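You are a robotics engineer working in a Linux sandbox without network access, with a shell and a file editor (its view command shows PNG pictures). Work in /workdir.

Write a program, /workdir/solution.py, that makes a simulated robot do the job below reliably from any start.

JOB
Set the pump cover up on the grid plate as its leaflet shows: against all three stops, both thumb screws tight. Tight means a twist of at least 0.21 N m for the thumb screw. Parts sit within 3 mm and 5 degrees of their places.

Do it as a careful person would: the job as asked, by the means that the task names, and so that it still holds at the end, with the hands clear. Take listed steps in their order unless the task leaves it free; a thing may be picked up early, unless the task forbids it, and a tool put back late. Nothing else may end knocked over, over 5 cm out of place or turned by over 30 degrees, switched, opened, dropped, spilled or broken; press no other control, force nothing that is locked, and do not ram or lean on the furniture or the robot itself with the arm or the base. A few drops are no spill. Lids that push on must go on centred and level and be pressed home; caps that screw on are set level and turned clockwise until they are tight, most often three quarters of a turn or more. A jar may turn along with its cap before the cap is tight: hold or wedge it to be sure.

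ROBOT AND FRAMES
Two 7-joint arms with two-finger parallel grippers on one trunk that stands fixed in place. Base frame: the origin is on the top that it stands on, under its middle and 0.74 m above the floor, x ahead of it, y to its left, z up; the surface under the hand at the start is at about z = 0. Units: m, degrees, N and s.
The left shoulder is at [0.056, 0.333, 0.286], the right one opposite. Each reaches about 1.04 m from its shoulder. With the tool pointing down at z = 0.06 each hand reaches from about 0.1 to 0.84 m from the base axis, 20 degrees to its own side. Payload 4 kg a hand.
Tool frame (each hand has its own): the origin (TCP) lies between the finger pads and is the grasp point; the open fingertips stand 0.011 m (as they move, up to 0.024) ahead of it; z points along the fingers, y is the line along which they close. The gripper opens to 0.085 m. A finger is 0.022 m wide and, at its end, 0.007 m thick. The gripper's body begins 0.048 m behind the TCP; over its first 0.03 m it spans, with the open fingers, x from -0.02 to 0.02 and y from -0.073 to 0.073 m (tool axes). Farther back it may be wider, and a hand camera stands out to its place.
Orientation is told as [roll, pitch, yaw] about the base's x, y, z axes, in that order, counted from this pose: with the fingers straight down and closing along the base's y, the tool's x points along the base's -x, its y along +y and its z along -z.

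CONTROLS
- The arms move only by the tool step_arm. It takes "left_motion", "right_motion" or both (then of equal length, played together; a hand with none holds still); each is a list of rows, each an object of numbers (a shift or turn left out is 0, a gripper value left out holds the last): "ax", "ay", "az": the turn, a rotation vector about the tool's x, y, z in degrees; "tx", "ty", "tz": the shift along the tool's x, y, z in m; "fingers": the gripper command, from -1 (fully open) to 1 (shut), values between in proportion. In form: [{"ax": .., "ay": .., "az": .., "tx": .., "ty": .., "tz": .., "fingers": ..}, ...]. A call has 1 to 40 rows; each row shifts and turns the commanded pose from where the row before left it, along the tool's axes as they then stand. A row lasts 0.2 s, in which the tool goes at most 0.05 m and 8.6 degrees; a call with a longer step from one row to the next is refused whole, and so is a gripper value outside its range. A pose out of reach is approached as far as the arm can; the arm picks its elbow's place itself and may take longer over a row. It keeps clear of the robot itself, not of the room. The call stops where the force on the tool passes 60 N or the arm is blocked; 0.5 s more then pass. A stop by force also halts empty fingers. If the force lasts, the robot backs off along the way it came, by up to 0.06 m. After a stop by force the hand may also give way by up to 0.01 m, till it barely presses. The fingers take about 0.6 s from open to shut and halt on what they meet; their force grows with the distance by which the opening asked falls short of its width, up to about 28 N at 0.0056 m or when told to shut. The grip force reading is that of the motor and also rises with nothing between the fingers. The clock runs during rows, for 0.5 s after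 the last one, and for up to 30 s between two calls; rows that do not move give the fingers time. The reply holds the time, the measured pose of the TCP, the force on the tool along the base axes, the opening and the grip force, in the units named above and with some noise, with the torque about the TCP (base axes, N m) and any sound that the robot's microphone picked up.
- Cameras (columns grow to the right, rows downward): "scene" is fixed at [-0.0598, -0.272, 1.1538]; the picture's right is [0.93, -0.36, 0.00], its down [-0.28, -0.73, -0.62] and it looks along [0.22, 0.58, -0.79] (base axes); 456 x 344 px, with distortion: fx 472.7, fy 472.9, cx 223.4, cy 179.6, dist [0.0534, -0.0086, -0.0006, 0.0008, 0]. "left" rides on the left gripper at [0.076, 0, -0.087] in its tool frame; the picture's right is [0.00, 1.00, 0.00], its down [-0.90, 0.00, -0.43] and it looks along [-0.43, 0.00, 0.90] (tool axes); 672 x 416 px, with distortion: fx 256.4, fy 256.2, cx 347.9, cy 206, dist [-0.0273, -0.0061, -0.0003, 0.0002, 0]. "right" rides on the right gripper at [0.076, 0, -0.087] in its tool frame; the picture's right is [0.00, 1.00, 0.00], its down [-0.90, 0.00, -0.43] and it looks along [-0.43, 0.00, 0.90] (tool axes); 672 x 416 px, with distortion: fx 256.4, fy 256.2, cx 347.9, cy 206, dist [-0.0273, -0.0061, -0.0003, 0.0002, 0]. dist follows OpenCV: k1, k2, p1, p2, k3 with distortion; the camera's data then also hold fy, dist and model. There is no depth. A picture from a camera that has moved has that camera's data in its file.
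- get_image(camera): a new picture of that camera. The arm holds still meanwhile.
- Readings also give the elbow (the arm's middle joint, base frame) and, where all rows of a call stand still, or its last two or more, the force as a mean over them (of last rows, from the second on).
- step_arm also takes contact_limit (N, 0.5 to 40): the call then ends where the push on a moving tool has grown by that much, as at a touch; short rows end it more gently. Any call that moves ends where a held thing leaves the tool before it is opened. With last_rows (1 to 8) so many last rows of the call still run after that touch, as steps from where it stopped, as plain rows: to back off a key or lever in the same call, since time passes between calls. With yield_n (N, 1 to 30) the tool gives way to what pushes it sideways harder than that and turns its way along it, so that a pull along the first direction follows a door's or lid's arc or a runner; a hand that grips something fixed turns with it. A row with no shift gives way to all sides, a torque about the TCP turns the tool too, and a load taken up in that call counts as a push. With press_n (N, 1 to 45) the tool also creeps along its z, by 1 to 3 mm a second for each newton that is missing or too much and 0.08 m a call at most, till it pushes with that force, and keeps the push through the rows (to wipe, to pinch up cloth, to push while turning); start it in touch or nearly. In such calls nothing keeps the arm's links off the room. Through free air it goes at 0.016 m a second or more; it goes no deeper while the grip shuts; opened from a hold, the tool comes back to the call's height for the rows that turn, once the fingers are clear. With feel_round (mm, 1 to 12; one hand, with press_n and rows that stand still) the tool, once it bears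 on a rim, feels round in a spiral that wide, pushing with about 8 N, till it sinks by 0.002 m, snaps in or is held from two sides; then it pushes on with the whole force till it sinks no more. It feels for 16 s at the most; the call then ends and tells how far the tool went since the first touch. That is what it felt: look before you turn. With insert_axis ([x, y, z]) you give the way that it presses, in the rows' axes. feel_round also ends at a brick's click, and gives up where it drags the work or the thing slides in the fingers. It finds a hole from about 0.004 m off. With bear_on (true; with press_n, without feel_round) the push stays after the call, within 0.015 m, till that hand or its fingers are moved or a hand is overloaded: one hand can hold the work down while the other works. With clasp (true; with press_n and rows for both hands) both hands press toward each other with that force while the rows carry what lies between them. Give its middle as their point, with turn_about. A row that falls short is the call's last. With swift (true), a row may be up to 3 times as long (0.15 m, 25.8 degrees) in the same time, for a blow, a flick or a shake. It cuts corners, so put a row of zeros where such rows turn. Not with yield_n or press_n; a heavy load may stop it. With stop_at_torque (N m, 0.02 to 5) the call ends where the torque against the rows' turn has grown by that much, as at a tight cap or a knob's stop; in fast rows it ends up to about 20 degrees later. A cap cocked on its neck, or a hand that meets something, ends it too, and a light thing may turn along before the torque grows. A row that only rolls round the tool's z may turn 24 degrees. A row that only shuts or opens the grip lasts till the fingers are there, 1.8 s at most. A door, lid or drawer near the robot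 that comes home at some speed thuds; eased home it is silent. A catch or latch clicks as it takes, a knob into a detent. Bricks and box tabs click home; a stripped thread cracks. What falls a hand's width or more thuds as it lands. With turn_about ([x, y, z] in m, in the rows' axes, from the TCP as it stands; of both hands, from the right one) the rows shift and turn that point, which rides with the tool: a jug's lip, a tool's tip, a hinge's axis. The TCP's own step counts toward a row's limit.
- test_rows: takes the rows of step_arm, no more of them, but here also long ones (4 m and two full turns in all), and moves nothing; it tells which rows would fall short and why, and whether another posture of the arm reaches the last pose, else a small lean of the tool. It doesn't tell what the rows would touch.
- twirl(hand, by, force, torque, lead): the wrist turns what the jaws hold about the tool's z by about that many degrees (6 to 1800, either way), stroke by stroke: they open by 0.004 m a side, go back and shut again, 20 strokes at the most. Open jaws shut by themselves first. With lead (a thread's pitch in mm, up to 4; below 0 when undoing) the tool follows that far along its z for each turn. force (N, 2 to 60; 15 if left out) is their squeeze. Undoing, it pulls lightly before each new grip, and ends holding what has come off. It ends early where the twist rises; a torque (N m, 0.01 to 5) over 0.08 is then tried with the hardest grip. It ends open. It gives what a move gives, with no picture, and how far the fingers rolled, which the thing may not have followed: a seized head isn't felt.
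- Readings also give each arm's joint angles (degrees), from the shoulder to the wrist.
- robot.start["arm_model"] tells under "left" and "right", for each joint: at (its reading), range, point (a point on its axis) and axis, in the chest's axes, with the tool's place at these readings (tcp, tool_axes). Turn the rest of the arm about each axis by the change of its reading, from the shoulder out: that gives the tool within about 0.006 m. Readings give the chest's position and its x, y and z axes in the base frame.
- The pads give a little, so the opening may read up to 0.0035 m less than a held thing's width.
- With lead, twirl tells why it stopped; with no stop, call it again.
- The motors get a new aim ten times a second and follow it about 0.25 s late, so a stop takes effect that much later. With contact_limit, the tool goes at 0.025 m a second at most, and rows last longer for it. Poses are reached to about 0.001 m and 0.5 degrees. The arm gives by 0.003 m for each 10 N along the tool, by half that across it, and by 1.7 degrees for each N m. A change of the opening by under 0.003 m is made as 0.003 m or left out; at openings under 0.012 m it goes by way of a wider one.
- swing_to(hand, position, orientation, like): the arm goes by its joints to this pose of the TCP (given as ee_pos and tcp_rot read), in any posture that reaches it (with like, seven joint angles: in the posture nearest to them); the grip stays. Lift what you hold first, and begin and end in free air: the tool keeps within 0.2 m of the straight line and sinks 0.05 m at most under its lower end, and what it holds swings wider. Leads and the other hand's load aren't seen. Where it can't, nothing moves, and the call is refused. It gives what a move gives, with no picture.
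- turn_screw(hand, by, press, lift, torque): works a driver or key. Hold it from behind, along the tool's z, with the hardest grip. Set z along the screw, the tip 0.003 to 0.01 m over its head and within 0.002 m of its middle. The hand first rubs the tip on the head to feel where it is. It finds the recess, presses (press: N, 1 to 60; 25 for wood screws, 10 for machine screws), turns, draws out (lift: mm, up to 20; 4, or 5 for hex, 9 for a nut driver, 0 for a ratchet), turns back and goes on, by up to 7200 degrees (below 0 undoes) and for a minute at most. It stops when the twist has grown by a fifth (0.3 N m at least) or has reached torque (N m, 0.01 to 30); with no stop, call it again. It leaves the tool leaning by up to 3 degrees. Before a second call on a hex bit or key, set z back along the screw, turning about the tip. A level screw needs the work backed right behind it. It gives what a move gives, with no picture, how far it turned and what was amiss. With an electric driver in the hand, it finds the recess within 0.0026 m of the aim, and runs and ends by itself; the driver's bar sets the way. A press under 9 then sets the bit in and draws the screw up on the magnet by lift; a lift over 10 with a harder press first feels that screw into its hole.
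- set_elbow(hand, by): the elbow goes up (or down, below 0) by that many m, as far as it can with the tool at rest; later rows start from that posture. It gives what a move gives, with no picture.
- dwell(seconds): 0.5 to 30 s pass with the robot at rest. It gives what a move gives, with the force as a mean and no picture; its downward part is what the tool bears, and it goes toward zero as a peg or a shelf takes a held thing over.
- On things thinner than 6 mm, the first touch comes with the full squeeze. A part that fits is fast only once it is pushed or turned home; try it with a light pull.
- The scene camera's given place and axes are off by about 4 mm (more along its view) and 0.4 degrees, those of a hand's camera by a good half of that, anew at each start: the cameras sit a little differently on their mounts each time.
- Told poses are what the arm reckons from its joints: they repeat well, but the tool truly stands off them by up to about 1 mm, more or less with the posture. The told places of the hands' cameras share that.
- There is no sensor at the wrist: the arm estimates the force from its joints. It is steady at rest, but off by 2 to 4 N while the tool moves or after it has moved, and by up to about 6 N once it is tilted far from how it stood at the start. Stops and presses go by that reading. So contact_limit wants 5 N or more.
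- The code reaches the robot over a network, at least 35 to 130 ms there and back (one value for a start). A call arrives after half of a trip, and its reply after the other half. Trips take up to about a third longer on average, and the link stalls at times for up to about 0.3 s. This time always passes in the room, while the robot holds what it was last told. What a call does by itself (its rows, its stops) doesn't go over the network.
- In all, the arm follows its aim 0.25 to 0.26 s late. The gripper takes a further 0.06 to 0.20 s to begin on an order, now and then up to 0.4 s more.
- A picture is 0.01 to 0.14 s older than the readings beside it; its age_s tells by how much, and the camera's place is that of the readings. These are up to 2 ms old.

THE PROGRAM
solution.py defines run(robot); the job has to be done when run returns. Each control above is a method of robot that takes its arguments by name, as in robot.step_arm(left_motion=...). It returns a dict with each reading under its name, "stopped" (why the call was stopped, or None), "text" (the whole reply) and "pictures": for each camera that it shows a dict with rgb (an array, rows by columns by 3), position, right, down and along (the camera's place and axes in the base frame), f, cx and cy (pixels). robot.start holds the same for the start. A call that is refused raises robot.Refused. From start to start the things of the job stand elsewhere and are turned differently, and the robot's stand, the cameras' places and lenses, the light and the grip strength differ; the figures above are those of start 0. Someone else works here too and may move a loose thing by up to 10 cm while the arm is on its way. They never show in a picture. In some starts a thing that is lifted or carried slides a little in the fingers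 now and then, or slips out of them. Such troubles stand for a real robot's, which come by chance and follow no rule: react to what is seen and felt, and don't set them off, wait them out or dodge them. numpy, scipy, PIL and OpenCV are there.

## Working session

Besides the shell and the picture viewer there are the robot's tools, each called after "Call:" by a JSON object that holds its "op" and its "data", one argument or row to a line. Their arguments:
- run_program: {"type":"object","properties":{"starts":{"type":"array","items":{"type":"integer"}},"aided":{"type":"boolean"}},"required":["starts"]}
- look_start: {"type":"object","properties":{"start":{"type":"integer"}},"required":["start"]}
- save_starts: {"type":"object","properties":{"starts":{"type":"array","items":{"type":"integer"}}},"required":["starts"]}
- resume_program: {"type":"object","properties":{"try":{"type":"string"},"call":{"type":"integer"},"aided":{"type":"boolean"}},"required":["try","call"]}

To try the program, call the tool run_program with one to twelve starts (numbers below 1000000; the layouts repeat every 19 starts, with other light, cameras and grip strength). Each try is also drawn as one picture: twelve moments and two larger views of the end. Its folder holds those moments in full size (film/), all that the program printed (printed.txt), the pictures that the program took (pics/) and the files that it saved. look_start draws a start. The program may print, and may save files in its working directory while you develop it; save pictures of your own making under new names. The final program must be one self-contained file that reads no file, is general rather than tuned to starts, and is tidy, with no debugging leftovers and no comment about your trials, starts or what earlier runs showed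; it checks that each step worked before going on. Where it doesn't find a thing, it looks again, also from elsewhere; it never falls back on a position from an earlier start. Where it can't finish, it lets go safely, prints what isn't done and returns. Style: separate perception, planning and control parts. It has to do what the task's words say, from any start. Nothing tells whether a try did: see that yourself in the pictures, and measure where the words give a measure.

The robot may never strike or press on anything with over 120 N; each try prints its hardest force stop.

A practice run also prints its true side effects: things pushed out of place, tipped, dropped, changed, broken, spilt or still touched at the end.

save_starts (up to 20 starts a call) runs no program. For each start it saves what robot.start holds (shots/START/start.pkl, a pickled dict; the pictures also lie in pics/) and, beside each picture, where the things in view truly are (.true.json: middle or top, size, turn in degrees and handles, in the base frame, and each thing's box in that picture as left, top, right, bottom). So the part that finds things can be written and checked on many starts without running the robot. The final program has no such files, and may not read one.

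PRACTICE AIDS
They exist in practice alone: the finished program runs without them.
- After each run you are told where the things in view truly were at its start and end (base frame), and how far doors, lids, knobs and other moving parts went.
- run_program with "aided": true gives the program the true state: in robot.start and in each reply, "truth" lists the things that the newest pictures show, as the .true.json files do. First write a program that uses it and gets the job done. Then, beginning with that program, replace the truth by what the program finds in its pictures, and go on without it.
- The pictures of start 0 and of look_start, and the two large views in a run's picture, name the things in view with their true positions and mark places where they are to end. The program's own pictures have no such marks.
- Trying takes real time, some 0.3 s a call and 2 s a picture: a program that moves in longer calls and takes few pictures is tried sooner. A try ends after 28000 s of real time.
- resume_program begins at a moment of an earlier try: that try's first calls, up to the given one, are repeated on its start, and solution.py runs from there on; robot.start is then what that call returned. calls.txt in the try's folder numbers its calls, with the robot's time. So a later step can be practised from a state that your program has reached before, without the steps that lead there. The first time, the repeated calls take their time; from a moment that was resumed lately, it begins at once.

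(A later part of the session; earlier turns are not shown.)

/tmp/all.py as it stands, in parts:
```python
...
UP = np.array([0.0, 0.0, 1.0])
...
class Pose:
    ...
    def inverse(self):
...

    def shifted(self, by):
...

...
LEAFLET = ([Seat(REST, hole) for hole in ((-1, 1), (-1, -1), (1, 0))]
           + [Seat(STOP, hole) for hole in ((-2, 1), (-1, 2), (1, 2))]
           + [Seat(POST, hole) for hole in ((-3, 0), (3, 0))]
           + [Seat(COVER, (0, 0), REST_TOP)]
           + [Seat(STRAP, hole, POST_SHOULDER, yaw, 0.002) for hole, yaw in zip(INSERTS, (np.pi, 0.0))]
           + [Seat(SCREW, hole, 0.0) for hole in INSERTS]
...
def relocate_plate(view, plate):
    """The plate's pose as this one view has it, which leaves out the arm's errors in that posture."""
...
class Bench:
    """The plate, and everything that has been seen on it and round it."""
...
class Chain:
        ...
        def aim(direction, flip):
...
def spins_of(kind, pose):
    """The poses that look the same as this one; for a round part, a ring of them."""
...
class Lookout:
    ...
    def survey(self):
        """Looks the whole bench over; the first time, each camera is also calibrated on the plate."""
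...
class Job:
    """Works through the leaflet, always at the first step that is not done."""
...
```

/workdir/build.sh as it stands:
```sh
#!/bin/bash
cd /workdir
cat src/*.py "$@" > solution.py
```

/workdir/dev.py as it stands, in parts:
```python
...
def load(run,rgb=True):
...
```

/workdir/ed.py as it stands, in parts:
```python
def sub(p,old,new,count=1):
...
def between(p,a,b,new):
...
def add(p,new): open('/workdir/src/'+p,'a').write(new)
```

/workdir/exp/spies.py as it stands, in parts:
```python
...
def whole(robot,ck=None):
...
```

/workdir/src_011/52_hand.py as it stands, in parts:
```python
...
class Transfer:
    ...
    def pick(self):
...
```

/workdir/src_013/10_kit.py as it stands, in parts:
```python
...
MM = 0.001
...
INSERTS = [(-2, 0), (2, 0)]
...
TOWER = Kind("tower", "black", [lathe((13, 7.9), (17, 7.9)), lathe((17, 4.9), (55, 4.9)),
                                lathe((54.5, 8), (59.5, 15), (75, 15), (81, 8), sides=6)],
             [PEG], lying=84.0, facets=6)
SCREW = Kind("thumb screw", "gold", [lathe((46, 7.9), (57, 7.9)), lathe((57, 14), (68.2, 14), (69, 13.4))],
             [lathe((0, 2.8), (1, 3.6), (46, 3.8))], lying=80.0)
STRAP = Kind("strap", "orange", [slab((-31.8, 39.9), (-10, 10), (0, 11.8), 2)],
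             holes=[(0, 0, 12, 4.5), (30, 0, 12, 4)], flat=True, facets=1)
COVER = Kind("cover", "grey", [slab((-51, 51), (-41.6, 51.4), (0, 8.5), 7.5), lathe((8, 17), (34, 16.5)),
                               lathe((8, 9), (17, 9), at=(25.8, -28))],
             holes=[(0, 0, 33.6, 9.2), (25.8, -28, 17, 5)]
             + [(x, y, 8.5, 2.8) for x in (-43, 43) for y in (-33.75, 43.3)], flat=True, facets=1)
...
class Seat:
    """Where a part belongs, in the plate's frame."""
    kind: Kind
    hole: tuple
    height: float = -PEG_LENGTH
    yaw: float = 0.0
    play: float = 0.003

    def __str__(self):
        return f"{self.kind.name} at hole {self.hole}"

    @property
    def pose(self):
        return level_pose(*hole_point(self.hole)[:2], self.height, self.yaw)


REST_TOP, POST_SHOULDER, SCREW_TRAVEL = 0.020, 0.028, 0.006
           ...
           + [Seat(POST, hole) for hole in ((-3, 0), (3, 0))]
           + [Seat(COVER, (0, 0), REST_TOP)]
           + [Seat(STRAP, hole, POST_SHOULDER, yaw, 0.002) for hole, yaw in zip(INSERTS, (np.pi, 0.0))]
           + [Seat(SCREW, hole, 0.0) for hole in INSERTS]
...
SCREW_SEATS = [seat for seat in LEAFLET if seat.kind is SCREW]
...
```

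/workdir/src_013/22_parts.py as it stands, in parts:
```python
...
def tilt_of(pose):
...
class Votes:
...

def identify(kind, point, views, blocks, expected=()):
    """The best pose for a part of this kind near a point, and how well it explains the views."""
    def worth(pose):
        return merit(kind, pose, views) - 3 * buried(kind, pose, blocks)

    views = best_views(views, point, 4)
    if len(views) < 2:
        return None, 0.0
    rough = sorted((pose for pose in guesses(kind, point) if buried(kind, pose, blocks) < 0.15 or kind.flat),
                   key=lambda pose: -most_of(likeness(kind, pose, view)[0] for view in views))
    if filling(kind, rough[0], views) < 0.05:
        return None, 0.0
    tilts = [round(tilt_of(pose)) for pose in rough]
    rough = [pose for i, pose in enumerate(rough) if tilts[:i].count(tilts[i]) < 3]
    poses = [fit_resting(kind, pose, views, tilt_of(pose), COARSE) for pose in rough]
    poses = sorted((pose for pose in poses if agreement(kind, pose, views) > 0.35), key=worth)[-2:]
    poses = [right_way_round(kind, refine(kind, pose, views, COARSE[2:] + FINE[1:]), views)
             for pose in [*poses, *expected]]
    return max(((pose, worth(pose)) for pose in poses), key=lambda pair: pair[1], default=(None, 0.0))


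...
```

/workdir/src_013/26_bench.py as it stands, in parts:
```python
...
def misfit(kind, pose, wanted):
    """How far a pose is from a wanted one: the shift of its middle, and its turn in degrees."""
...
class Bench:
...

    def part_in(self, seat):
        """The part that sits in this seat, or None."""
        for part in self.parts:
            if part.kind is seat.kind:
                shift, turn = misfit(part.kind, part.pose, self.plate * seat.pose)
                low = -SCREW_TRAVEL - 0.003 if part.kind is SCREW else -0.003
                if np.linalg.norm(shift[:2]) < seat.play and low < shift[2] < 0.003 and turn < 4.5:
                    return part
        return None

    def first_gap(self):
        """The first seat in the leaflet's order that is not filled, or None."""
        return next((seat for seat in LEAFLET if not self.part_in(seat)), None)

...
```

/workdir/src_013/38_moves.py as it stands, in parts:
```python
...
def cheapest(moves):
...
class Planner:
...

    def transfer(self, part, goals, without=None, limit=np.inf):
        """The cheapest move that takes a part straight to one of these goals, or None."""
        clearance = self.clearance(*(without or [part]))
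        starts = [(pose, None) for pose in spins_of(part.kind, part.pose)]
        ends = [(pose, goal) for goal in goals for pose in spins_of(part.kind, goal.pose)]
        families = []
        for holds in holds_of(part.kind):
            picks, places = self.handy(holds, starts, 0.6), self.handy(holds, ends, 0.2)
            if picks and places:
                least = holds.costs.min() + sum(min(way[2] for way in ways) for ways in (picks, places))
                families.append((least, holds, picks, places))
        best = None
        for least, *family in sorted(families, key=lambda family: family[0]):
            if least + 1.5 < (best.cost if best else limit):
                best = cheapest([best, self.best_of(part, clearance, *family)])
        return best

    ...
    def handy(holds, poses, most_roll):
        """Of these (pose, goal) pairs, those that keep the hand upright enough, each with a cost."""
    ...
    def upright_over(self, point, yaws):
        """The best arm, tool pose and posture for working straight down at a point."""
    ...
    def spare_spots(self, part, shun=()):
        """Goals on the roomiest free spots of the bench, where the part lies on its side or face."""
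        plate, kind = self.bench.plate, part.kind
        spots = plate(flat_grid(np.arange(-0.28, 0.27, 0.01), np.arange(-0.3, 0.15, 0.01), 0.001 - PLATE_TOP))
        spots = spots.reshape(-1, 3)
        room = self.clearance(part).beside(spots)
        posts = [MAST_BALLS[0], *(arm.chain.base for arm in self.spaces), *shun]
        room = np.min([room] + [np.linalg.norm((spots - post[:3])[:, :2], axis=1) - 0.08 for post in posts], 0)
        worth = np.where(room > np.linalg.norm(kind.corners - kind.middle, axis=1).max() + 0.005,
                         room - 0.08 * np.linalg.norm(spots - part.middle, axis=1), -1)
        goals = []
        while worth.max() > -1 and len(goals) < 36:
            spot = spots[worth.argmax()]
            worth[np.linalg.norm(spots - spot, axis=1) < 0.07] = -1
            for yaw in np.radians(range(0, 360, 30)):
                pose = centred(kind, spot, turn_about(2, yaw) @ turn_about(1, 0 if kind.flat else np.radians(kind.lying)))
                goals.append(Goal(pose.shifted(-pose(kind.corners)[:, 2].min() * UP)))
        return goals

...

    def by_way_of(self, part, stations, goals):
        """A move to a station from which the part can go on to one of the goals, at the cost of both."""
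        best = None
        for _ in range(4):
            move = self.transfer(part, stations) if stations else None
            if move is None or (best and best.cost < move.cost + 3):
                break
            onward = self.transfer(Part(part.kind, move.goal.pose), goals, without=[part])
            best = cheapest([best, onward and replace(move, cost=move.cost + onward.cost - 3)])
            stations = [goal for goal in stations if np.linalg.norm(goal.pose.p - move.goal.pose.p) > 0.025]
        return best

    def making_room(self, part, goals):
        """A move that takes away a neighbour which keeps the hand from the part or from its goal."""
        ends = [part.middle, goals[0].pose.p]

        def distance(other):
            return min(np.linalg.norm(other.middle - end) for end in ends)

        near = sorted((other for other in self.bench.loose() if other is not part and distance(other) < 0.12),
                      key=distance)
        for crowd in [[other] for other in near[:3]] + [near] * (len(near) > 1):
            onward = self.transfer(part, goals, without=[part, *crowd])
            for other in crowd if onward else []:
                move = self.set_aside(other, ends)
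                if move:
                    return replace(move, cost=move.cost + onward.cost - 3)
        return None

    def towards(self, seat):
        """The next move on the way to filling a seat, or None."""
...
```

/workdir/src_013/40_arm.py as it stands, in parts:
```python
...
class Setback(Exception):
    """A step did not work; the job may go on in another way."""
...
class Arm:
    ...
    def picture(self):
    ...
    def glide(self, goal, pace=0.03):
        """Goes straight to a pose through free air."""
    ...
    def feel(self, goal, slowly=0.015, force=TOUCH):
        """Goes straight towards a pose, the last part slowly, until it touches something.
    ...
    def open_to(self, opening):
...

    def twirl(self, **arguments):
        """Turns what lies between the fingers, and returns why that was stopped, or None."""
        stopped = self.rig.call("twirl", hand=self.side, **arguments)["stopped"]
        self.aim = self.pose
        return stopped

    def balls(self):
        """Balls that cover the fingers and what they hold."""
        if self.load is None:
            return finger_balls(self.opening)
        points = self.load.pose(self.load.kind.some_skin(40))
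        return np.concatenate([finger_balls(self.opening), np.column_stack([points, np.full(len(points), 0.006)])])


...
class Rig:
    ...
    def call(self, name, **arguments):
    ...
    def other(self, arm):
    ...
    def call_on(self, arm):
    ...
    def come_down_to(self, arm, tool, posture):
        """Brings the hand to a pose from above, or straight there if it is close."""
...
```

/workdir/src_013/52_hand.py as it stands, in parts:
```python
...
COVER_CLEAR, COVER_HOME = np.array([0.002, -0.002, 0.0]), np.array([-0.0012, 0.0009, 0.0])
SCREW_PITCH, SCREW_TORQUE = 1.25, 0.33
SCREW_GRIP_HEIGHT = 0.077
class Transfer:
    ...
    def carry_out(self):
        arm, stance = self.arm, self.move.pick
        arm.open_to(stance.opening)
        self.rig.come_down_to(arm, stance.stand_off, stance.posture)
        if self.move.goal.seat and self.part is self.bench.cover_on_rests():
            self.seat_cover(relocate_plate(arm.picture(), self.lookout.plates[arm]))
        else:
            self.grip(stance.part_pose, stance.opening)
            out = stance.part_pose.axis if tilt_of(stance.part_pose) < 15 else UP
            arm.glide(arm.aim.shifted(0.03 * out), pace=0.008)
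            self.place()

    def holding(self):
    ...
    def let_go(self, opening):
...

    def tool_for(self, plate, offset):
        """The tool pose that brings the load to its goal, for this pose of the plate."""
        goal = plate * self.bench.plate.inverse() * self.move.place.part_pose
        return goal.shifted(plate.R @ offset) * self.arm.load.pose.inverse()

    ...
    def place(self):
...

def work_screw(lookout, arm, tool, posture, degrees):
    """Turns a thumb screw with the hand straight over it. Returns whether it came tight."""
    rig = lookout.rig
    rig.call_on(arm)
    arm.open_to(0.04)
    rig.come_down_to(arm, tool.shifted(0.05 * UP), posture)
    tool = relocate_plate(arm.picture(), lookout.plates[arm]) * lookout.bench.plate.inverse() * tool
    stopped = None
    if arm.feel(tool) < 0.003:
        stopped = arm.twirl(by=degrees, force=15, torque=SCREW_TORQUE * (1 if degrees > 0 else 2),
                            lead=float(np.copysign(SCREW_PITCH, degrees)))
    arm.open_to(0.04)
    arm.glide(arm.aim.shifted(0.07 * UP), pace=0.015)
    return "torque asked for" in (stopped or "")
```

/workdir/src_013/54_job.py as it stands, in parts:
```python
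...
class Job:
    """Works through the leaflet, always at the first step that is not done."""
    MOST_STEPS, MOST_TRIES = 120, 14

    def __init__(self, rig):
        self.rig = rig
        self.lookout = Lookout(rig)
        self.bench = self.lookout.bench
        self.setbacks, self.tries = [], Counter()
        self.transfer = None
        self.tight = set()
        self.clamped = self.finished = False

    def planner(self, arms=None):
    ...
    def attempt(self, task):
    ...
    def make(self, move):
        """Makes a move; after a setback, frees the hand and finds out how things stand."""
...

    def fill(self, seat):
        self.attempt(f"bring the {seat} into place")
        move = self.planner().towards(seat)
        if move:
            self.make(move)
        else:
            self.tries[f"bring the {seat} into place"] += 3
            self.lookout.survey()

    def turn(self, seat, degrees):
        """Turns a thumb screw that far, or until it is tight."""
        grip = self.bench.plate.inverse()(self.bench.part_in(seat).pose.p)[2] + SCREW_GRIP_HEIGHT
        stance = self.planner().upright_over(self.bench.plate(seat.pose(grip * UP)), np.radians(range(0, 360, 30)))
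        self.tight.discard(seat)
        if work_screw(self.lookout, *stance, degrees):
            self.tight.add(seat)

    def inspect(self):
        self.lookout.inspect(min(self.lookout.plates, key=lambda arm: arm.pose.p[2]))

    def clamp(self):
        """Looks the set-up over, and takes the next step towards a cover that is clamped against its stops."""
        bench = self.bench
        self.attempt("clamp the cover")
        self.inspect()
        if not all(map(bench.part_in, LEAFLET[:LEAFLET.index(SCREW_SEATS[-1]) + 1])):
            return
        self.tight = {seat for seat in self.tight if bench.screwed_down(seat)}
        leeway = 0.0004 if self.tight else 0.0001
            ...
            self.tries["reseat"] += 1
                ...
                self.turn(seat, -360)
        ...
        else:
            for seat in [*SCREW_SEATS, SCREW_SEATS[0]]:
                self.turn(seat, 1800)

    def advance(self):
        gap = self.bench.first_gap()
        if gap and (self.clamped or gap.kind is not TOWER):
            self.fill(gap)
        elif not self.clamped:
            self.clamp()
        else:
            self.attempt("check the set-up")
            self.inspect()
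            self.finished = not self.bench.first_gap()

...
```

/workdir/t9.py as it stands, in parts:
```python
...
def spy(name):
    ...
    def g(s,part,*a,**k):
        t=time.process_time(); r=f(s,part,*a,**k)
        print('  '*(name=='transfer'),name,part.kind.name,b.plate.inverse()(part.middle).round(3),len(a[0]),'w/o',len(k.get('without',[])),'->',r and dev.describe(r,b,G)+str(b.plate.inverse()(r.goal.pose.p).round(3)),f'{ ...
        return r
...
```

```bash
cd /workdir && python - <<'EOF'
import dev
L=dev.load('runs/013_start5',rgb=False)
o=[o for n,k,o in L if n=='twirl'][0]; print([k for k in o])
EOF
cat > /tmp/e2.py <<'EOF'
from ed import *
# grounded
sub('22_parts.py','''def identify(kind,''','''def grounded(kind, pose):
    """A part that lies about as low as the bench is laid exactly on it."""
    lowest = pose(kind.corners)[:, 2].min()
    return pose.shifted(-lowest * UP) if abs(lowest) < 0.0035 and (kind.flat or tilt_of(pose) > 45) else pose


def identify(kind,''')
sub('22_parts.py','''    return max(((pose, worth(pose)) for pose in poses), key=lambda pair: pair[1], default=(None, 0.0))''',
'''    return max(((grounded(kind, pose), worth(pose)) for pose in poses), key=lambda pair: pair[1], default=(None, 0.0))''')
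# tolerances
sub('10_kit.py','''    play: float = 0.003
''','''    play: float = 0.004     # how far off a seated part may seem to be, with two degrees for each millimetre
''')
sub('10_kit.py','Seat(COVER, (0, 0), REST_TOP)]','Seat(COVER, (0, 0), REST_TOP, play=0.003)]')
sub('10_kit.py','POST_SHOULDER, yaw, 0.002)','POST_SHOULDER, yaw, play=0.002)')
between('26_bench.py','    def part_in(self, seat):','    def first_gap','''    def part_in(self, seat):
        """The part that sits in this seat, or None. A strap with its screw through it can't be far off."""
        pinned = seat.kind is STRAP and self.part_in(SCREW_SEATS[INSERTS.index(seat.hole)])
        play = 0.006 if pinned else seat.play
        low = -0.003 - SCREW_TRAVEL * (seat.kind is SCREW)
        for part in self.parts:
            if part.kind is seat.kind:
                shift, turn = misfit(part.kind, part.pose, self.plate * seat.pose)
                if np.linalg.norm(shift[:2]) < play and low < shift[2] < 0.003 and turn < 2 * play / MM:
                    return part
        return None

''')
# stations
sub('38_moves.py','''    def transfer(self, part, goals, without=None, limit=np.inf):
        """The cheapest move that takes a part straight to one of these goals, or None."""
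        clearance = self.clearance(*(without or [part]))
        starts = [(pose, None) for pose in spins_of(part.kind, part.pose)]
''','''    def transfer(self, part, goals, stations=(), without=(), limit=np.inf):
        """The cheapest move that takes a part straight to one of these goals, or None. It starts where
        the part is, or else at one of the stations; some other parts may be thought away."""
        clearance = self.clearance(part, *without)
        starts = [(pose, None) for start in stations or [part] for pose in spins_of(part.kind, start.pose)]
''')
sub('38_moves.py','self.handy(holds, starts, 0.6), self','self.handy(holds, starts, 0.2 if stations else 0.6), self')
sub('38_moves.py','without=[part, *crowd])','without=crowd)')
between('38_moves.py','    def by_way_of','    def making_room','''    def by_way_of(self, part, stations, goals):
        """A move to a station from which the part can go on to one of the goals, at the cost of both.
        By turns, the station is tried that is best for the one move and for the other."""
        best, stations = None, list(stations)
        for turn in range(min(6, len(stations))):
            if turn % 2:
                onward = self.transfer(part, goals, stations)
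                if onward is None:
                    break
                station = min(stations, key=lambda goal: np.linalg.norm(goal.pose.p - onward.pick.part_pose.p))
                move = self.transfer(part, [station])
            else:
                move = self.transfer(part, stations)
                if move is None:
                    break
                station = move.goal
                onward = self.transfer(part, goals, [station])
            stations.remove(station)
            best = cheapest([best, move and onward and replace(move, cost=move.cost + onward.cost - 3)])
            if best and (turn or best.cost < self.EASY - 2):
                break
        return best

''')
sub('38_moves.py','len(goals) < 36','len(goals) < 48')
# lift
sub('52_hand.py','''            out = stance.part_pose.axis if tilt_of(stance.part_pose) < 15 else UP
            arm.glide(arm.aim.shifted(0.03 * out), pace=0.008)
            self.place()
''','''            self.lift()
            self.place()
''')
sub('52_hand.py','''    def tool_for(self''','''    def lift(self):
        """Draws the part out of its place; one that does not come easily is left there."""
        arm, stance, gripped = self.arm, self.move.pick, self.arm.aim
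        out = stance.part_pose.axis if tilt_of(stance.part_pose) < 15 else UP
        if arm.feel(gripped.shifted(0.03 * out), 0.0, force=16.0) > 0.004 or not self.holding():
            if self.holding():
                arm.feel(gripped)
            self.let_go(stance.opening)
            raise Setback(f"a {self.kind.name} was not lifted")

    def tool_for(self''')
between('52_hand.py','def work_screw',None,'''def work_screw(lookout, arm, tool, posture, degrees):
    """Turns a thumb screw with the hand straight over it, until it has gone that far, is tight or
    has come off. Returns whether it came tight."""
    rig, way = lookout.rig, float(np.sign(degrees))
    rig.call_on(arm)
    arm.open_to(0.04)
    rig.come_down_to(arm, tool.shifted(0.05 * UP), posture)
    tool = relocate_plate(arm.picture(), lookout.plates[arm]) * lookout.bench.plate.inverse() * tool
    stopped, left = None, abs(degrees) if arm.feel(tool) < 0.003 else 0
    while left > 30 and not stopped:
        stopped, rolled = arm.twirl(by=way * min(left, 1800), force=25, lead=way * SCREW_PITCH,
                                    torque=SCREW_TORQUE if way > 0 else 2 * SCREW_TORQUE)
        left -= max(rolled, 200)
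    arm.open_to(0.04)
    arm.glide(arm.aim.shifted(0.07 * UP), pace=0.015)
    return way > 0 and "torque asked for" in (stopped or "")
''')
sub('52_hand.py','SCREW_PITCH, SCREW_TORQUE = 1.25, 0.33','SCREW_PITCH, SCREW_TORQUE, WHOLE_THREAD = 1.25, 0.33, 2400')
between('40_arm.py','    def twirl(self','    def balls','''    def twirl(self, **arguments):
        """Turns what lies between the fingers. Returns why that was stopped, or None, and how far they rolled."""
        reply = self.rig.call("twirl", hand=self.side, **arguments)
        self.aim = self.pose
        return reply["stopped"], abs(reply["fingers rolled"])

''')
# job
sub('54_job.py','MOST_STEPS, MOST_TRIES = 120, 14','MOST_STEPS, MOST_TRIES = 120, 20')
sub('54_job.py','''        self.tight = set()
''','''        self.threaded, self.tight = set(), set()
''')
between('54_job.py','    def fill(self','    def inspect(self','''    def fill(self, seat):
        """Takes the next step towards filling a seat. A screw that is in the way is undone first."""
        task = f"bring the {seat} into place"
        self.attempt(task)
        move = self.planner().towards(seat)
        if move is None:
            self.tries[task] += 3
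            self.lookout.survey()
            return
        for screw in SCREW_SEATS:
            if screw in self.threaded and move.part is self.bench.part_in(screw):
                self.turn(screw, -WHOLE_THREAD)
                self.threaded.discard(screw)
                self.inspect()
                return
        self.make(move)

    def turn(self, seat, degrees):
        """Turns a thumb screw that far, or until it is tight."""
        grip = self.bench.plate.inverse()(self.bench.part_in(seat).pose.p)[2] + SCREW_GRIP_HEIGHT
        stance = self.planner().upright_over(self.bench.plate(seat.pose(grip * UP)), np.radians(range(0, 360, 30)))
        self.threaded.add(seat)
        self.tight.discard(seat)
        if work_screw(self.lookout, *stance, degrees):
            self.tight.add(seat)

''')
sub('54_job.py','''            for seat in [*SCREW_SEATS, SCREW_SEATS[0]]:
                self.turn(seat, 1800)''','''            for seat in 2 * SCREW_SEATS:
                self.turn(seat, WHOLE_THREAD)''')
sub('54_job.py','''        gap = self.bench.first_gap()
        if gap and (self.clamped or gap.kind is not TOWER):
            self.fill(gap)
        elif not self.clamped:
            self.clamp()
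''','''        gap = self.bench.first_gap()
        if gap and gap.kind is not TOWER:
            self.clamped = False
            self.fill(gap)
        elif not self.clamped:
            self.clamp()
        elif gap:
            self.fill(gap)
''')
EOF
PYTHONPATH=. python /tmp/e2.py; sed -i "s/len(k.get('without',\[\]))/len(k.get('without',[])),'from',len(a[1]) if len(a)>1 else 0/" t9.py; python t9.py 013_start6/349;  python t9.py 013_start6/98; grep -n "SCREW_GRIP_HEIGHT" src/*.py
```

```text
['stopped', 'text', 'time', 'left_ee_pos', 'left_tcp_rot', 'left_ft_force', 'left_mean force', 'left_moment', 'left_opening', 'left_grip_force', 'left_joint angles', 'left_elbow', 'right_ee_pos', 'right_tcp_rot', 'right_ft_force', 'right_mean force', 'right_moment', 'right_opening', 'right_grip_force', 'right_joint angles', 'right_elbow', 'chest position', 'chest axes', 'fingers rolled', 'strokes', 'truth', 'pictures']
stop [-137, 139, -7] T90;  post [117, 102, -7] T90;  post [190, 135, -6] T90; cover [56, 163, -8] T0; strap [-40, 137, -10] T0; strap [249, 167, -11] T0; screw [143, 2, -3] T80; screw [250, 22, 48] T0; tower [231, -84, 44] T0; tower [287, -112, 43] T0 missing []
stop at hole (1, 2)
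   transfer stop [-0.137  0.139 -0.007] 1 w/o 0 from 0 -> None 2.4s
   transfer stop [-0.137  0.139 -0.007] 3 w/o 0 from 0 -> None 2.0s
 by_way_of stop [-0.137  0.139 -0.007] 3 w/o 0 from 1 -> None 2.0s
   transfer stop [-0.137  0.139 -0.007] 4 w/o 1 from 0 -> None 2.5s
   transfer stop [-0.137  0.139 -0.007] 4 w/o 1 from 0 -> None 2.5s
   transfer stop [-0.137  0.139 -0.007] 4 w/o 1 from 0 -> None 2.5s
   transfer stop [-0.137  0.139 -0.007] 4 w/o 3 from 0 -> None 2.3s
 making_room stop [-0.137  0.139 -0.007] 4 w/o 0 from 0 -> None 9.7s
   transfer stop [-0.137  0.139 -0.007] 48 w/o 0 from 0 -> l stop (-0.137,0.139) T90 -> bench w16 lean 0/0 gap 8.0/8.0 cost 2.1[-0.252 -0.174 -0.008] 0.6s
   transfer stop [-0.137  0.139 -0.007] 4 w/o 0 from 1 -> None 0.1s
   transfer stop [-0.137  0.139 -0.007] 4 w/o 0 from 47 -> l stop (-0.137,0.139) T90 -> (3, -2) w16 lean -30/60 gap 8.0/8.0 cost 4.8[ 0.09  -0.06  -0.013] 3.7s
   transfer stop [-0.137  0.139 -0.007] 1 w/o 0 from 0 -> l stop (-0.137,0.139) T90 -> bench w16 lean -0/0 gap 8.0/8.0 cost 2.4[-0.21  -0.212 -0.008] 0.1s
 by_way_of stop [-0.137  0.139 -0.007] 48 w/o 0 from 4 -> l stop (-0.137,0.139) T90 -> bench w16 lean -0/0 gap 8.0/8.0 cost 4.2[-0.21  -0.212 -0.008] 4.5s
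l stop (-0.137,0.139) T90 -> bench w16 lean -0/0 gap 8.0/8.0 cost 4.2
rest [-81, 133, -6] T180; stop [-138, 140, -9] T90; stop [-256, -141, 16] T0; stop [-201, -212, 16] T0;  post [117, 103, -7] T90;  post [190, 136, -8] T90; cover [56, 164, -8] T0; strap [-40, 137, -11] T0; strap [248, 167, -11] T0; screw [143, 4, -2] T80; screw [249, 23, 48] T0; tower [231, -82, 43] T0; tower [286, -110, 43] T0; rest [-167, 115, -5] T172 missing []
rest at hole (-1, -1)
   transfer rest [-0.167  0.115 -0.005] 1 w/o 0 from 0 -> None 1.1s
   transfer rest [-0.081  0.133 -0.006] 1 w/o 0 from 0 -> None 0.6s
   transfer rest [-0.081  0.133 -0.006] 3 w/o 0 from 0 -> None 0.0s
 by_way_of rest [-0.081  0.133 -0.006] 3 w/o 0 from 1 -> None 0.0s
   transfer rest [-0.081  0.133 -0.006] 4 w/o 1 from 0 -> None 0.5s
   transfer rest [-0.081  0.133 -0.006] 4 w/o 1 from 0 -> None 0.5s
   transfer rest [-0.081  0.133 -0.006] 4 w/o 1 from 0 -> None 0.5s
   transfer rest [-0.081  0.133 -0.006] 4 w/o 3 from 0 -> None 0.6s
 making_room rest [-0.081  0.133 -0.006] 4 w/o 0 from 0 -> None 2.1s
   transfer rest [-0.081  0.133 -0.006] 48 w/o 0 from 0 -> l rest (-0.081,0.133) T180 -> bench w20 lean -30/60 gap 5.5/8.0 cost 5.3[-0.09  -0.227 -0.006] 1.8s
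   transfer rest [-0.081  0.133 -0.006] 4 w/o 0 from 1 -> None 0.2s
   transfer rest [-0.081  0.133 -0.006] 4 w/o 0 from 47 -> l rest (-0.081,0.133) T180 -> (3, -2) w20 lean -30/60 gap 8.0/8.0 cost 5.2[ 0.09  -0.06  -0.013] 3.1s
   transfer rest [-0.081  0.133 -0.006] 1 w/o 0 from 0 -> None 0.3s
   transfer rest [-0.081  0.133 -0.006] 46 w/o 0 from 0 -> l rest (-0.081,0.133) T180 -> bench w20 lean -30/60 gap 6.2/6.5 cost 5.7[-0.091 -0.16  -0.006] 1.8s
   transfer rest [-0.081  0.133 -0.006] 4 w/o 0 from 1 -> None 2.5s
   transfer rest [-0.081  0.133 -0.006] 4 w/o 0 from 45 -> l rest (-0.081,0.133) T180 -> (3, -2) w20 lean -30/60 gap 8.0/8.0 cost 5.3[ 0.09  -0.06  -0.013] 3.9s
   transfer rest [-0.081  0.133 -0.006] 1 w/o 0 from 0 -> None 0.5s
   transfer rest [-0.081  0.133 -0.006] 44 w/o 0 from 0 -> l rest (-0.081,0.133) T180 -> bench w20 lean -30/60 gap 5.5/8.0 cost 6.1[-0.092 -0.2   -0.006] 1.7s
   transfer rest [-0.081  0.133 -0.006] 4 w/o 0 from 1 -> l rest (-0.081,0.133) T180 -> (3, -2) w20 lean 45/-45 gap 8.0/8.0 cost 6.4[ 0.09  -0.06  -0.013] 1.3s
 by_way_of rest [-0.081  0.133 -0.006] 48 w/o 0 from 4 -> l rest (-0.081,0.133) T180 -> bench w20 lean -30/60 gap 5.5/8.0 cost 9.5[-0.092 -0.2   -0.006] 17.1s
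   transfer rest [-0.167  0.115 -0.005] 3 w/o 0 from 0 -> None 0.6s
 by_way_of rest [-0.167  0.115 -0.005] 3 w/o 0 from 1 -> None 0.6s
   transfer rest [-0.167  0.115 -0.005] 4 w/o 1 from 0 -> None 0.6s
   transfer rest [-0.167  0.115 -0.005] 4 w/o 1 from 0 -> None 0.6s
   transfer rest [-0.167  0.115 -0.005] 4 w/o 2 from 0 -> None 0.6s
 making_room rest [-0.167  0.115 -0.005] 4 w/o 0 from 0 -> None 1.8s
   transfer rest [-0.167  0.115 -0.005] 48 w/o 0 from 0 -> l rest (-0.167,0.115) T172 -> bench w20 lean -33/60 gap 5.8/8.0 cost 6.0[-0.1   -0.227 -0.006] 1.7s
   transfer rest [-0.167  0.115 -0.005] 4 w/o 0 from 1 -> None 0.2s
   transfer rest [-0.167  0.115 -0.005] 4 w/o 0 from 47 -> l rest (-0.167,0.115) T172 -> (3, -2) w20 lean -30/60 gap 8.0/8.0 cost 5.3[ 0.09  -0.06  -0.013] 3.4s
   transfer rest [-0.167  0.115 -0.005] 1 w/o 0 from 0 -> None 0.3s
   transfer rest [-0.167  0.115 -0.005] 46 w/o 0 from 0 -> l rest (-0.167,0.115) T172 -> bench w20 lean -33/60 gap 5.8/4.2 cost 7.3[-0.102 -0.2   -0.006] 1.4s
   transfer rest [-0.167  0.115 -0.005] 4 w/o 0 from 1 -> l rest (-0.167,0.115) T172 -> (3, -2) w20 lean 45/-45 gap 8.0/8.0 cost 6.3[ 0.09  -0.06  -0.013] 0.8s
 by_way_of rest [-0.167  0.115 -0.005] 48 w/o 0 from 4 -> l rest (-0.167,0.115) T172 -> bench w20 lean -33/60 gap 5.8/4.2 cost 10.6[-0.102 -0.2   -0.006] 7.9s
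l rest (-0.081,0.133) T180 -> bench w20 lean -30/60 gap 5.5/8.0 cost 9.5
src/52_hand.py:11:SCREW_GRIP_HEIGHT = 0.077
src/54_job.py:89:        grip = self.bench.plate.inverse()(self.bench.part_in(seat).pose.p)[2] + SCREW_GRIP_HEIGHT
```

```bash
cd /workdir && sed -i 's/for turn in range(min(6, len(stations)))/for turn in range(min(12, len(stations)))/' src/38_moves.py && cat > exp/e20.py <<'EOF'

def run(robot):
    if robot.start['time']==0: return whole(robot)
    Job.threaded=set(SCREW_SEATS)
    pi=Bench.part_in
    def part_in(s,seat):
        if seat is LEAFLET[10] and SCREW_SEATS[1] in Job.threaded and not part_in.done: return None
        if seat is LEAFLET[10] and not part_in.done:
            part_in.done=not pi(s,SCREW_SEATS[1])
            return None
        return pi(s,seat)
    part_in.done=False
    Bench.part_in=part_in
    whole(robot,'013_start5/440')
EOF
./build.sh exp/spies.py exp/e20.py; rm -rf src_014; cp -r src src_014
```

```text
(no output)
```

Call:
{"op": "run_program", "data": {
  "starts": [8,9,10,11,12,13,14],
  "aided": true
}}

```text
start 8: the program ran to its end; ended at 1384 s after 648 calls; force stops 1, the hardest at 60 N; side effects: none; picture: runs/014_start8/film.png
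truly, at the start (base frame, m): blue rest middle [0.107, 0.106, 0.017], turned 67.0 degrees; blue rest middle [0.098, 0.204, 0.017], turned -144.0 degrees; blue rest middle [0.201, 0.317, 0.017], turned -110.0 degrees; red stop middle [0.261, 0.212, 0.008], turned -2.0 degrees; red stop middle [0.387, 0.398, 0.026], turned 53.0 degrees; red stop middle [0.434, 0.213, 0.026], turned 74.0 degrees; cast pump cover middle [0.486, 0.109, 0.017], turned 94.0 degrees; green heel post middle [0.204, 0.103, 0.026], turned -125.0 degrees; target tower middle [0.499, -0.05, 0.017], turned 145.0 degrees; clamp strap middle [0.476, 0.288, 0.006], turned 135.0 degrees; green heel post middle [0.223, -0.102, 0.026], turned 109.0 degrees; target tower middle [0.453, -0.206, 0.041], turned 17.0 degrees; clamp strap middle [0.481, -0.025, 0.006], turned -73.0 degrees; thumb screw middle [0.362, -0.055, 0.01], turned -150.0 degrees; thumb screw middle [0.32, -0.221, 0.01], turned -4.0 degrees; set-up leaflet middle [0.653, 0.075, 0.133], turned -90.0 degrees
truly, at the end (base frame, m): red stop middle [0.373, 0.04, 0.029], turned -38.0 degrees; red stop middle [0.373, 0.1, 0.029], turned -36.0 degrees; red stop middle [0.343, 0.13, 0.029], turned 58.0 degrees; cast pump cover middle [0.318, 0.071, 0.053], turned -90.0 degrees; green heel post middle [0.313, -0.02, 0.029], turned -140.0 degrees; target tower middle [0.489, -0.075, 0.011], turned 150.0 degrees; clamp strap middle [0.313, 0.006, 0.05], turned -90.0 degrees; green heel post middle [0.313, 0.16, 0.029], turned 169.0 degrees; target tower middle [0.453, -0.206, 0.041], turned 17.0 degrees; clamp strap middle [0.312, 0.134, 0.05], turned 88.0 degrees; thumb screw middle [0.313, 0.13, 0.05], turned -52.0 degrees; thumb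 screw middle [0.32, -0.221, 0.01], turned -4.0 degrees
Setback: the fingers do not hold the stop.
Setback: there is no clear way for the left arm.
The pump cover is not set up: no way was found to bring the thumb screw at hole (2, 0) into place.
Not in place: thumb screw at hole (2, 0), tower at hole (-3, 2), tower at hole (3, 2).
Not tight: thumb screw at hole (-2, 0), thumb screw at hole (2, 0).

start 9: the program ran to its end; ended at 1008 s after 457 calls; force stops 0; side effects: none; picture: runs/014_start9/film.png
truly, at the start (base frame, m): blue rest middle [0.446, 0.687, 0.017], turned -130.0 degrees; blue rest middle [0.233, 0.724, 0.01], turned 7.0 degrees; blue rest middle [0.141, 0.427, 0.017], turned 103.0 degrees; red stop middle [0.184, 0.567, 0.026], turned 17.0 degrees; red stop middle [0.288, 0.683, 0.033], turned -83.0 degrees; red stop middle [0.33, 0.553, 0.026], turned 174.0 degrees; cast pump cover middle [0.427, 0.434, 0.017], turned -95.0 degrees; green heel post middle [0.355, 0.552, 0.009], turned 159.0 degrees; target tower middle [0.175, 0.211, 0.041], turned -92.0 degrees; clamp strap middle [0.434, 0.604, 0.006], turned -29.0 degrees; green heel post middle [0.413, 0.326, 0.026], turned 50.0 degrees; target tower middle [0.145, 0.347, 0.041], turned -23.0 degrees; clamp strap middle [0.405, 0.157, 0.006], turned 83.0 degrees; thumb screw middle [0.206, 0.27, 0.01], turned 116.0 degrees; thumb screw middle [0.262, 0.131, 0.01], turned 148.0 degrees; lamp ring middle [0.345, 0.045, 0.006], turned -90.0 degrees
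truly, at the end (base frame, m): blue rest middle [0.293, 0.45, 0.02], turned -175.0 degrees; red stop middle [0.323, 0.45, 0.029], turned 159.0 degrees; cast pump cover middle [0.427, 0.434, 0.017], turned -95.0 degrees; target tower middle [0.175, 0.211, 0.041], turned -92.0 degrees; clamp strap middle [0.405, 0.157, 0.006], turned 83.0 degrees; thumb screw middle [0.262, 0.131, 0.01], turned 148.0 degrees
Setback: a heel post did not stay where it was put.
The pump cover is not set up: no way was found to bring the cover at hole (0, 0) into place.
Not in place: cover at hole (0, 0), strap at hole (-2, 0), strap at hole (2, 0), thumb screw at hole (-2, 0), thumb screw at hole (2, 0), tower at hole (-3, 2), tower at hole (3, 2).
Not tight: thumb screw at hole (-2, 0), thumb screw at hole (2, 0).

start 10: the program ran to its end; ended at 1142 s after 543 calls; force stops 0; side effects: none; picture: runs/014_start10/film.png
truly, at the start (base frame, m): blue rest middle [0.442, 0.316, 0.017], turned 62.0 degrees; blue rest middle [0.396, 0.363, 0.017], turned -37.0 degrees; blue rest middle [0.074, 0.232, 0.017], turned 170.0 degrees; red stop middle [0.18, 0.195, 0.026], turned 36.0 degrees; red stop middle [0.267, 0.318, 0.033], turned -90.0 degrees; red stop middle [0.433, 0.207, 0.026], turned -161.0 degrees; cast pump cover middle [0.454, 0.061, 0.017], turned 167.0 degrees; green heel post middle [0.386, -0.064, 0.026], turned -106.0 degrees; target tower middle [0.445, -0.102, 0.041], turned 30.0 degrees; clamp strap middle [0.272, 0.4, 0.006], turned -93.0 degrees; green heel post middle [0.183, 0.027, 0.026], turned 1.0 degrees; target tower middle [0.468, 0.156, 0.041], turned -134.0 degrees; clamp strap middle [0.1, -0.01, 0.006], turned 161.0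 degrees; thumb screw middle [0.253, -0.09, 0.01], turned -110.0 degrees; thumb screw middle [0.259, -0.222, 0.026], turned -33.0 degrees; rest and stop holder middle [0.267, 0.29, 0.01], turned -90.0 degrees
truly, at the end (base frame, m): red stop middle [0.373, 0.04, 0.029], turned 154.0 degrees; cast pump cover middle [0.319, 0.072, 0.053], turned -90.0 degrees; target tower middle [0.445, -0.102, 0.041], turned 30.0 degrees; clamp strap middle [0.272, 0.4, 0.006], turned -93.0 degrees; green heel post middle [0.313, -0.02, 0.029], turned -29.0 degrees; target tower middle [0.468, 0.156, 0.041], turned -134.0 degrees; clamp strap middle [0.1, -0.01, 0.006], turned 161.0 degrees; thumb screw middle [0.253, -0.09, 0.01], turned -110.0 degrees; thumb screw middle [0.259, -0.222, 0.026], turned -33.0 degrees
Setback: the fingers do not hold the rest.
The pump cover is not set up: no way was found to bring the strap at hole (-2, 0) into place.
Not in place: strap at hole (-2, 0), strap at hole (2, 0), thumb screw at hole (-2, 0), thumb screw at hole (2, 0), tower at hole (-3, 2), tower at hole (3, 2).
Not tight: thumb screw at hole (-2, 0), thumb screw at hole (2, 0).

start 11: the program ran to its end; ended at 867 s after 340 calls; force stops 0; side effects: none; picture: runs/014_start11/film.png
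truly, at the start (base frame, m): blue rest middle [0.289, 0.432, 0.017], turned -33.0 degrees; blue rest middle [0.069, 0.424, 0.017], turned -86.0 degrees; blue rest middle [0.126, 0.178, 0.017], turned -154.0 degrees; red stop middle [0.074, 0.222, 0.026], turned 16.0 degrees; red stop middle [0.25, 0.414, 0.008], turned -179.0 degrees; red stop middle [0.225, 0.27, 0.026], turned 55.0 degrees; cast pump cover middle [0.42, 0.128, 0.017], turned -82.0 degrees; green heel post middle [0.395, -0.088, 0.026], turned 28.0 degrees; target tower middle [0.214, -0.007, 0.041], turned 17.0 degrees; clamp strap middle [0.418, 0.332, 0.006], turned 158.0 degrees; green heel post middle [0.376, -0.039, 0.026], turned -40.0 degrees; target tower middle [0.153, -0.088, 0.041], turned -146.0 degrees; clamp strap middle [0.443, 0.238, 0.006], turned 172.0 degrees; thumb screw middle [0.267, -0.042, 0.01], turned -103.0 degrees; thumb screw middle [0.273, -0.128, 0.039], turned -90.0 degrees; rest and stop holder middle [0.273, 0.34, 0.01], turned -90.0 degrees
truly, at the end (base frame, m): blue rest middle [0.233, 0.15, 0.02], turned -32.0 degrees; blue rest middle [0.069, 0.424, 0.017], turned -86.0 degrees; blue rest middle [0.288, 0.147, 0.026], turned 119.0 degrees; red stop middle [0.074, 0.222, 0.026], turned 16.0 degrees; red stop middle [0.25, 0.414, 0.008], turned -179.0 degrees; red stop middle [0.225, 0.27, 0.026], turned 55.0 degrees; cast pump cover middle [0.42, 0.128, 0.017], turned -82.0 degrees; green heel post middle [0.395, -0.088, 0.026], turned 28.0 degrees; target tower middle [0.214, -0.007, 0.041], turned 17.0 degrees; clamp strap middle [0.418, 0.332, 0.006], turned 158.0 degrees; green heel post middle [0.376, -0.039, 0.026], turned -40.0 degrees; target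 tower middle [0.153, -0.088, 0.041], turned -146.0 degrees; clamp strap middle [0.443, 0.238, 0.006], turned 172.0 degrees; thumb screw middle [0.267, -0.042, 0.01], turned -103.0 degrees; thumb screw middle [0.273, -0.128, 0.039], turned -90.0 degrees
The pump cover is not set up: no way was found to bring the rest at hole (1, 0) into place.
Not in place: rest at hole (1, 0), stop at hole (-2, 1), stop at hole (-1, 2), stop at hole (1, 2), heel post at hole (-3, 0), heel post at hole (3, 0), cover at hole (0, 0), strap at hole (-2, 0), strap at hole (2, 0), thumb screw at hole (-2, 0), thumb screw at hole (2, 0), tower at hole (-3, 2), tower at hole (3, 2).
Not tight: thumb screw at hole (-2, 0), thumb screw at hole (2, 0).

start 12: the program ran to its end; ended at 736 s after 305 calls; force stops 0; side effects: none; picture: runs/014_start12/film.png
truly, at the start (base frame, m): blue rest middle [0.283, 0.531, 0.017], turned -34.0 degrees; blue rest middle [0.459, 0.703, 0.017], turned -16.0 degrees; red stop middle [0.307, 0.696, 0.026], turned 110.0 degrees; red stop middle [0.37, 0.525, 0.026], turned 90.0 degrees; cast pump cover middle [0.457, 0.447, 0.017], turned -161.0 degrees; green heel post middle [0.198, 0.44, 0.026], turned -22.0 degrees; target tower middle [0.504, 0.285, 0.041], turned 73.0 degrees; clamp strap middle [0.19, 0.293, 0.006], turned 105.0 degrees; green heel post middle [0.505, 0.13, 0.026], turned 117.0 degrees; target tower middle [0.176, 0.158, 0.011], turned 161.0 degrees; clamp strap middle [0.438, 0.233, 0.006], turned -153.0 degrees; thumb screw middle [0.34, 0.25, 0.018], turned -52.0 degrees; thumb screw middle [0.278, 0.088, 0.039], turned -90.0 degrees; camera lens middle [0.323, 0.027, 0.021], turned -90.0 degrees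; camera lens middle [0.323, -0.035, 0.021], turned -90.0 degrees; lamp ring middle [0.395, -0.005, 0.006], turned -90.0 degrees
truly, at the end (base frame, m): blue rest middle [0.283, 0.531, 0.017], turned -34.0 degrees; blue rest middle [0.343, 0.4, 0.02], turned 11.0 degrees; blue rest middle [0.283, 0.4, 0.02], turned 74.0 degrees; red stop middle [0.093, 0.643, 0.026], turned -61.0 degrees; red stop middle [0.307, 0.696, 0.026], turned 110.0 degrees; red stop middle [0.37, 0.525, 0.026], turned 90.0 degrees; cast pump cover middle [0.457, 0.447, 0.017], turned -161.0 degrees; green heel post middle [0.198, 0.44, 0.026], turned -22.0 degrees; target tower middle [0.504, 0.285, 0.041], turned 73.0 degrees; clamp strap middle [0.19, 0.293, 0.006], turned 105.0 degrees; green heel post middle [0.505, 0.13, 0.026], turned 117.0 degrees; target tower middle [0.176, 0.158, 0.011], turned 161.0 degrees; clamp strap middle [0.438, 0.233, 0.006], turned -153.0 degrees; thumb screw middle [0.34, 0.25, 0.018], turned -52.0 degrees; thumb screw middle [0.278, 0.088, 0.039], turned -90.0 degrees
The pump cover is not set up: no way was found to bring the rest at hole (1, 0) into place.
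Not in place: rest at hole (1, 0), stop at hole (-2, 1), stop at hole (-1, 2), stop at hole (1, 2), heel post at hole (-3, 0), heel post at hole (3, 0), cover at hole (0, 0), strap at hole (-2, 0), strap at hole (2, 0), thumb screw at hole (-2, 0), thumb screw at hole (2, 0), tower at hole (-3, 2), tower at hole (3, 2).
Not tight: thumb screw at hole (-2, 0), thumb screw at hole (2, 0).

start 13: the program ran to its end; ended at 1616 s after 750 calls; force stops 0; side effects: none; picture: runs/014_start13/film.png
truly, at the start (base frame, m): blue rest middle [-0.005, 0.223, 0.017], turned -11.0 degrees; blue rest middle [0.122, 0.181, 0.017], turned 100.0 degrees; blue rest middle [0.38, 0.262, 0.017], turned 72.0 degrees; red stop middle [0.038, 0.19, 0.026], turned -47.0 degrees; red stop middle [0.233, 0.394, 0.026], turned -109.0 degrees; red stop middle [0.384, 0.204, 0.026], turned 171.0 degrees; cast pump cover middle [0.371, 0.09, 0.017], turned -170.0 degrees; green heel post middle [0.165, -0.211, 0.026], turned -88.0 degrees; target tower middle [0.069, -0.089, 0.041], turned -125.0 degrees; clamp strap middle [0.392, 0.344, 0.006], turned -11.0 degrees; green heel post middle [0.357, -0.06, 0.026], turned 155.0 degrees; target tower middle [0.105, 0.085, 0.041], turned -125.0 degrees; clamp strap middle [0.382, -0.137, 0.006], turned -50.0 degrees; thumb screw middle [0.226, -0.047, 0.018], turned -86.0 degrees; thumb screw middle [0.23, -0.176, 0.039], turned -89.0 degrees; set-up leaflet middle [0.548, 0.058, 0.133], turned -90.0 degrees
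truly, at the end (base frame, m): blue rest middle [0.183, 0.1, 0.02], turned 100.0 degrees; red stop middle [0.273, 0.1, 0.029], turned -92.0 degrees; red stop middle [0.273, 0.04, 0.029], turned 70.0 degrees; red stop middle [0.243, 0.131, 0.029], turned 169.0 degrees; cast pump cover middle [0.218, 0.072, 0.053], turned -90.0 degrees; green heel post middle [0.213, -0.02, 0.029], turned -11.0 degrees; target tower middle [0.069, -0.089, 0.041], turned -125.0 degrees; clamp strap middle [0.218, 0.0, 0.026], turned -26.0 degrees; green heel post middle [0.213, 0.16, 0.029], turned -145.0 degrees; target tower middle [0.105, 0.085, 0.041], turned -125.0 degrees; clamp strap middle [0.213, 0.134, 0.05], turned 90.0 degrees; thumb screw middle [0.181, -0.01, 0.026], turned 87.0 degrees; thumb screw middle [0.213, 0.13, 0.05], turned -28.0 degrees
Setback: a stop was not lifted.
Setback: the left hand was stopped: stopped in row 3 (left hand): the held thing left the tool; the commanded pose is now the measured one.
Setback: a thumb screw did not stay where it was put.
The pump cover is not set up: no way was found to bring the strap at hole (2, 0) into place.
Not in place: strap at hole (2, 0), thumb screw at hole (2, 0), tower at hole (-3, 2), tower at hole (3, 2).
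Not tight: thumb screw at hole (-2, 0), thumb screw at hole (2, 0).

start 14: the program ran to its end; ended at 1381 s after 591 calls; force stops 0; side effects: none; picture: runs/014_start14/film.png
truly, at the start (base frame, m): blue rest middle [0.408, 0.213, 0.017], turned 156.0 degrees; blue rest middle [0.151, 0.209, 0.017], turned -82.0 degrees; blue rest middle [0.44, 0.332, 0.017], turned -167.0 degrees; red stop middle [0.071, 0.212, 0.026], turned -118.0 degrees; red stop middle [0.31, 0.382, 0.026], turned -12.0 degrees; red stop middle [0.455, 0.28, 0.026], turned -18.0 degrees; cast pump cover middle [0.456, 0.041, 0.017], turned 0.0 degrees; green heel post middle [0.194, -0.222, 0.026], turned 173.0 degrees; target tower middle [0.066, -0.156, 0.011], turned -12.0 degrees; clamp strap middle [0.457, 0.148, 0.006], turned 100.0 degrees; green heel post middle [0.303, -0.053, 0.031], turned -29.0 degrees; target tower middle [0.165, 0.024, 0.041], turned -59.0 degrees; clamp strap middle [0.495, -0.066, 0.006], turned -138.0 degrees; thumb screw middle [0.346, -0.103, 0.039], turned -90.0 degrees; thumb screw middle [0.333, -0.224, 0.01], turned 147.0 degrees; rest and stop holder middle [0.323, 0.29, 0.01], turned -90.0 degrees
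truly, at the end (base frame, m): blue rest middle [0.283, 0.1, 0.019], turned -144.0 degrees; red stop middle [0.373, 0.1, 0.029], turned 167.0 degrees; red stop middle [0.373, 0.04, 0.029], turned -73.0 degrees; red stop middle [0.343, 0.131, 0.029], turned -63.0 degrees; cast pump cover middle [0.318, 0.071, 0.053], turned -90.0 degrees; green heel post middle [0.313, 0.16, 0.029], turned -111.0 degrees; target tower middle [0.373, -0.02, 0.044], turned -88.0 degrees; clamp strap middle [0.313, 0.134, 0.05], turned 90.0 degrees; green heel post middle [0.313, -0.02, 0.029], turned -29.0 degrees; target tower middle [0.373, 0.16, 0.044], turned -30.0 degrees; clamp strap middle [0.314, 0.006, 0.05], turned -91.0 degrees; thumb screw middle [0.313, 0.13, 0.045], turned -100.0 degrees; thumb screw middle [0.313, 0.01, 0.045], turned -128.0 degrees
Setback: the right hand did not get there.
Setback: the right hand did not get there.
Setback: the right hand did not get there.
Setback: a cover was not lifted.
The pump cover is set up.
```

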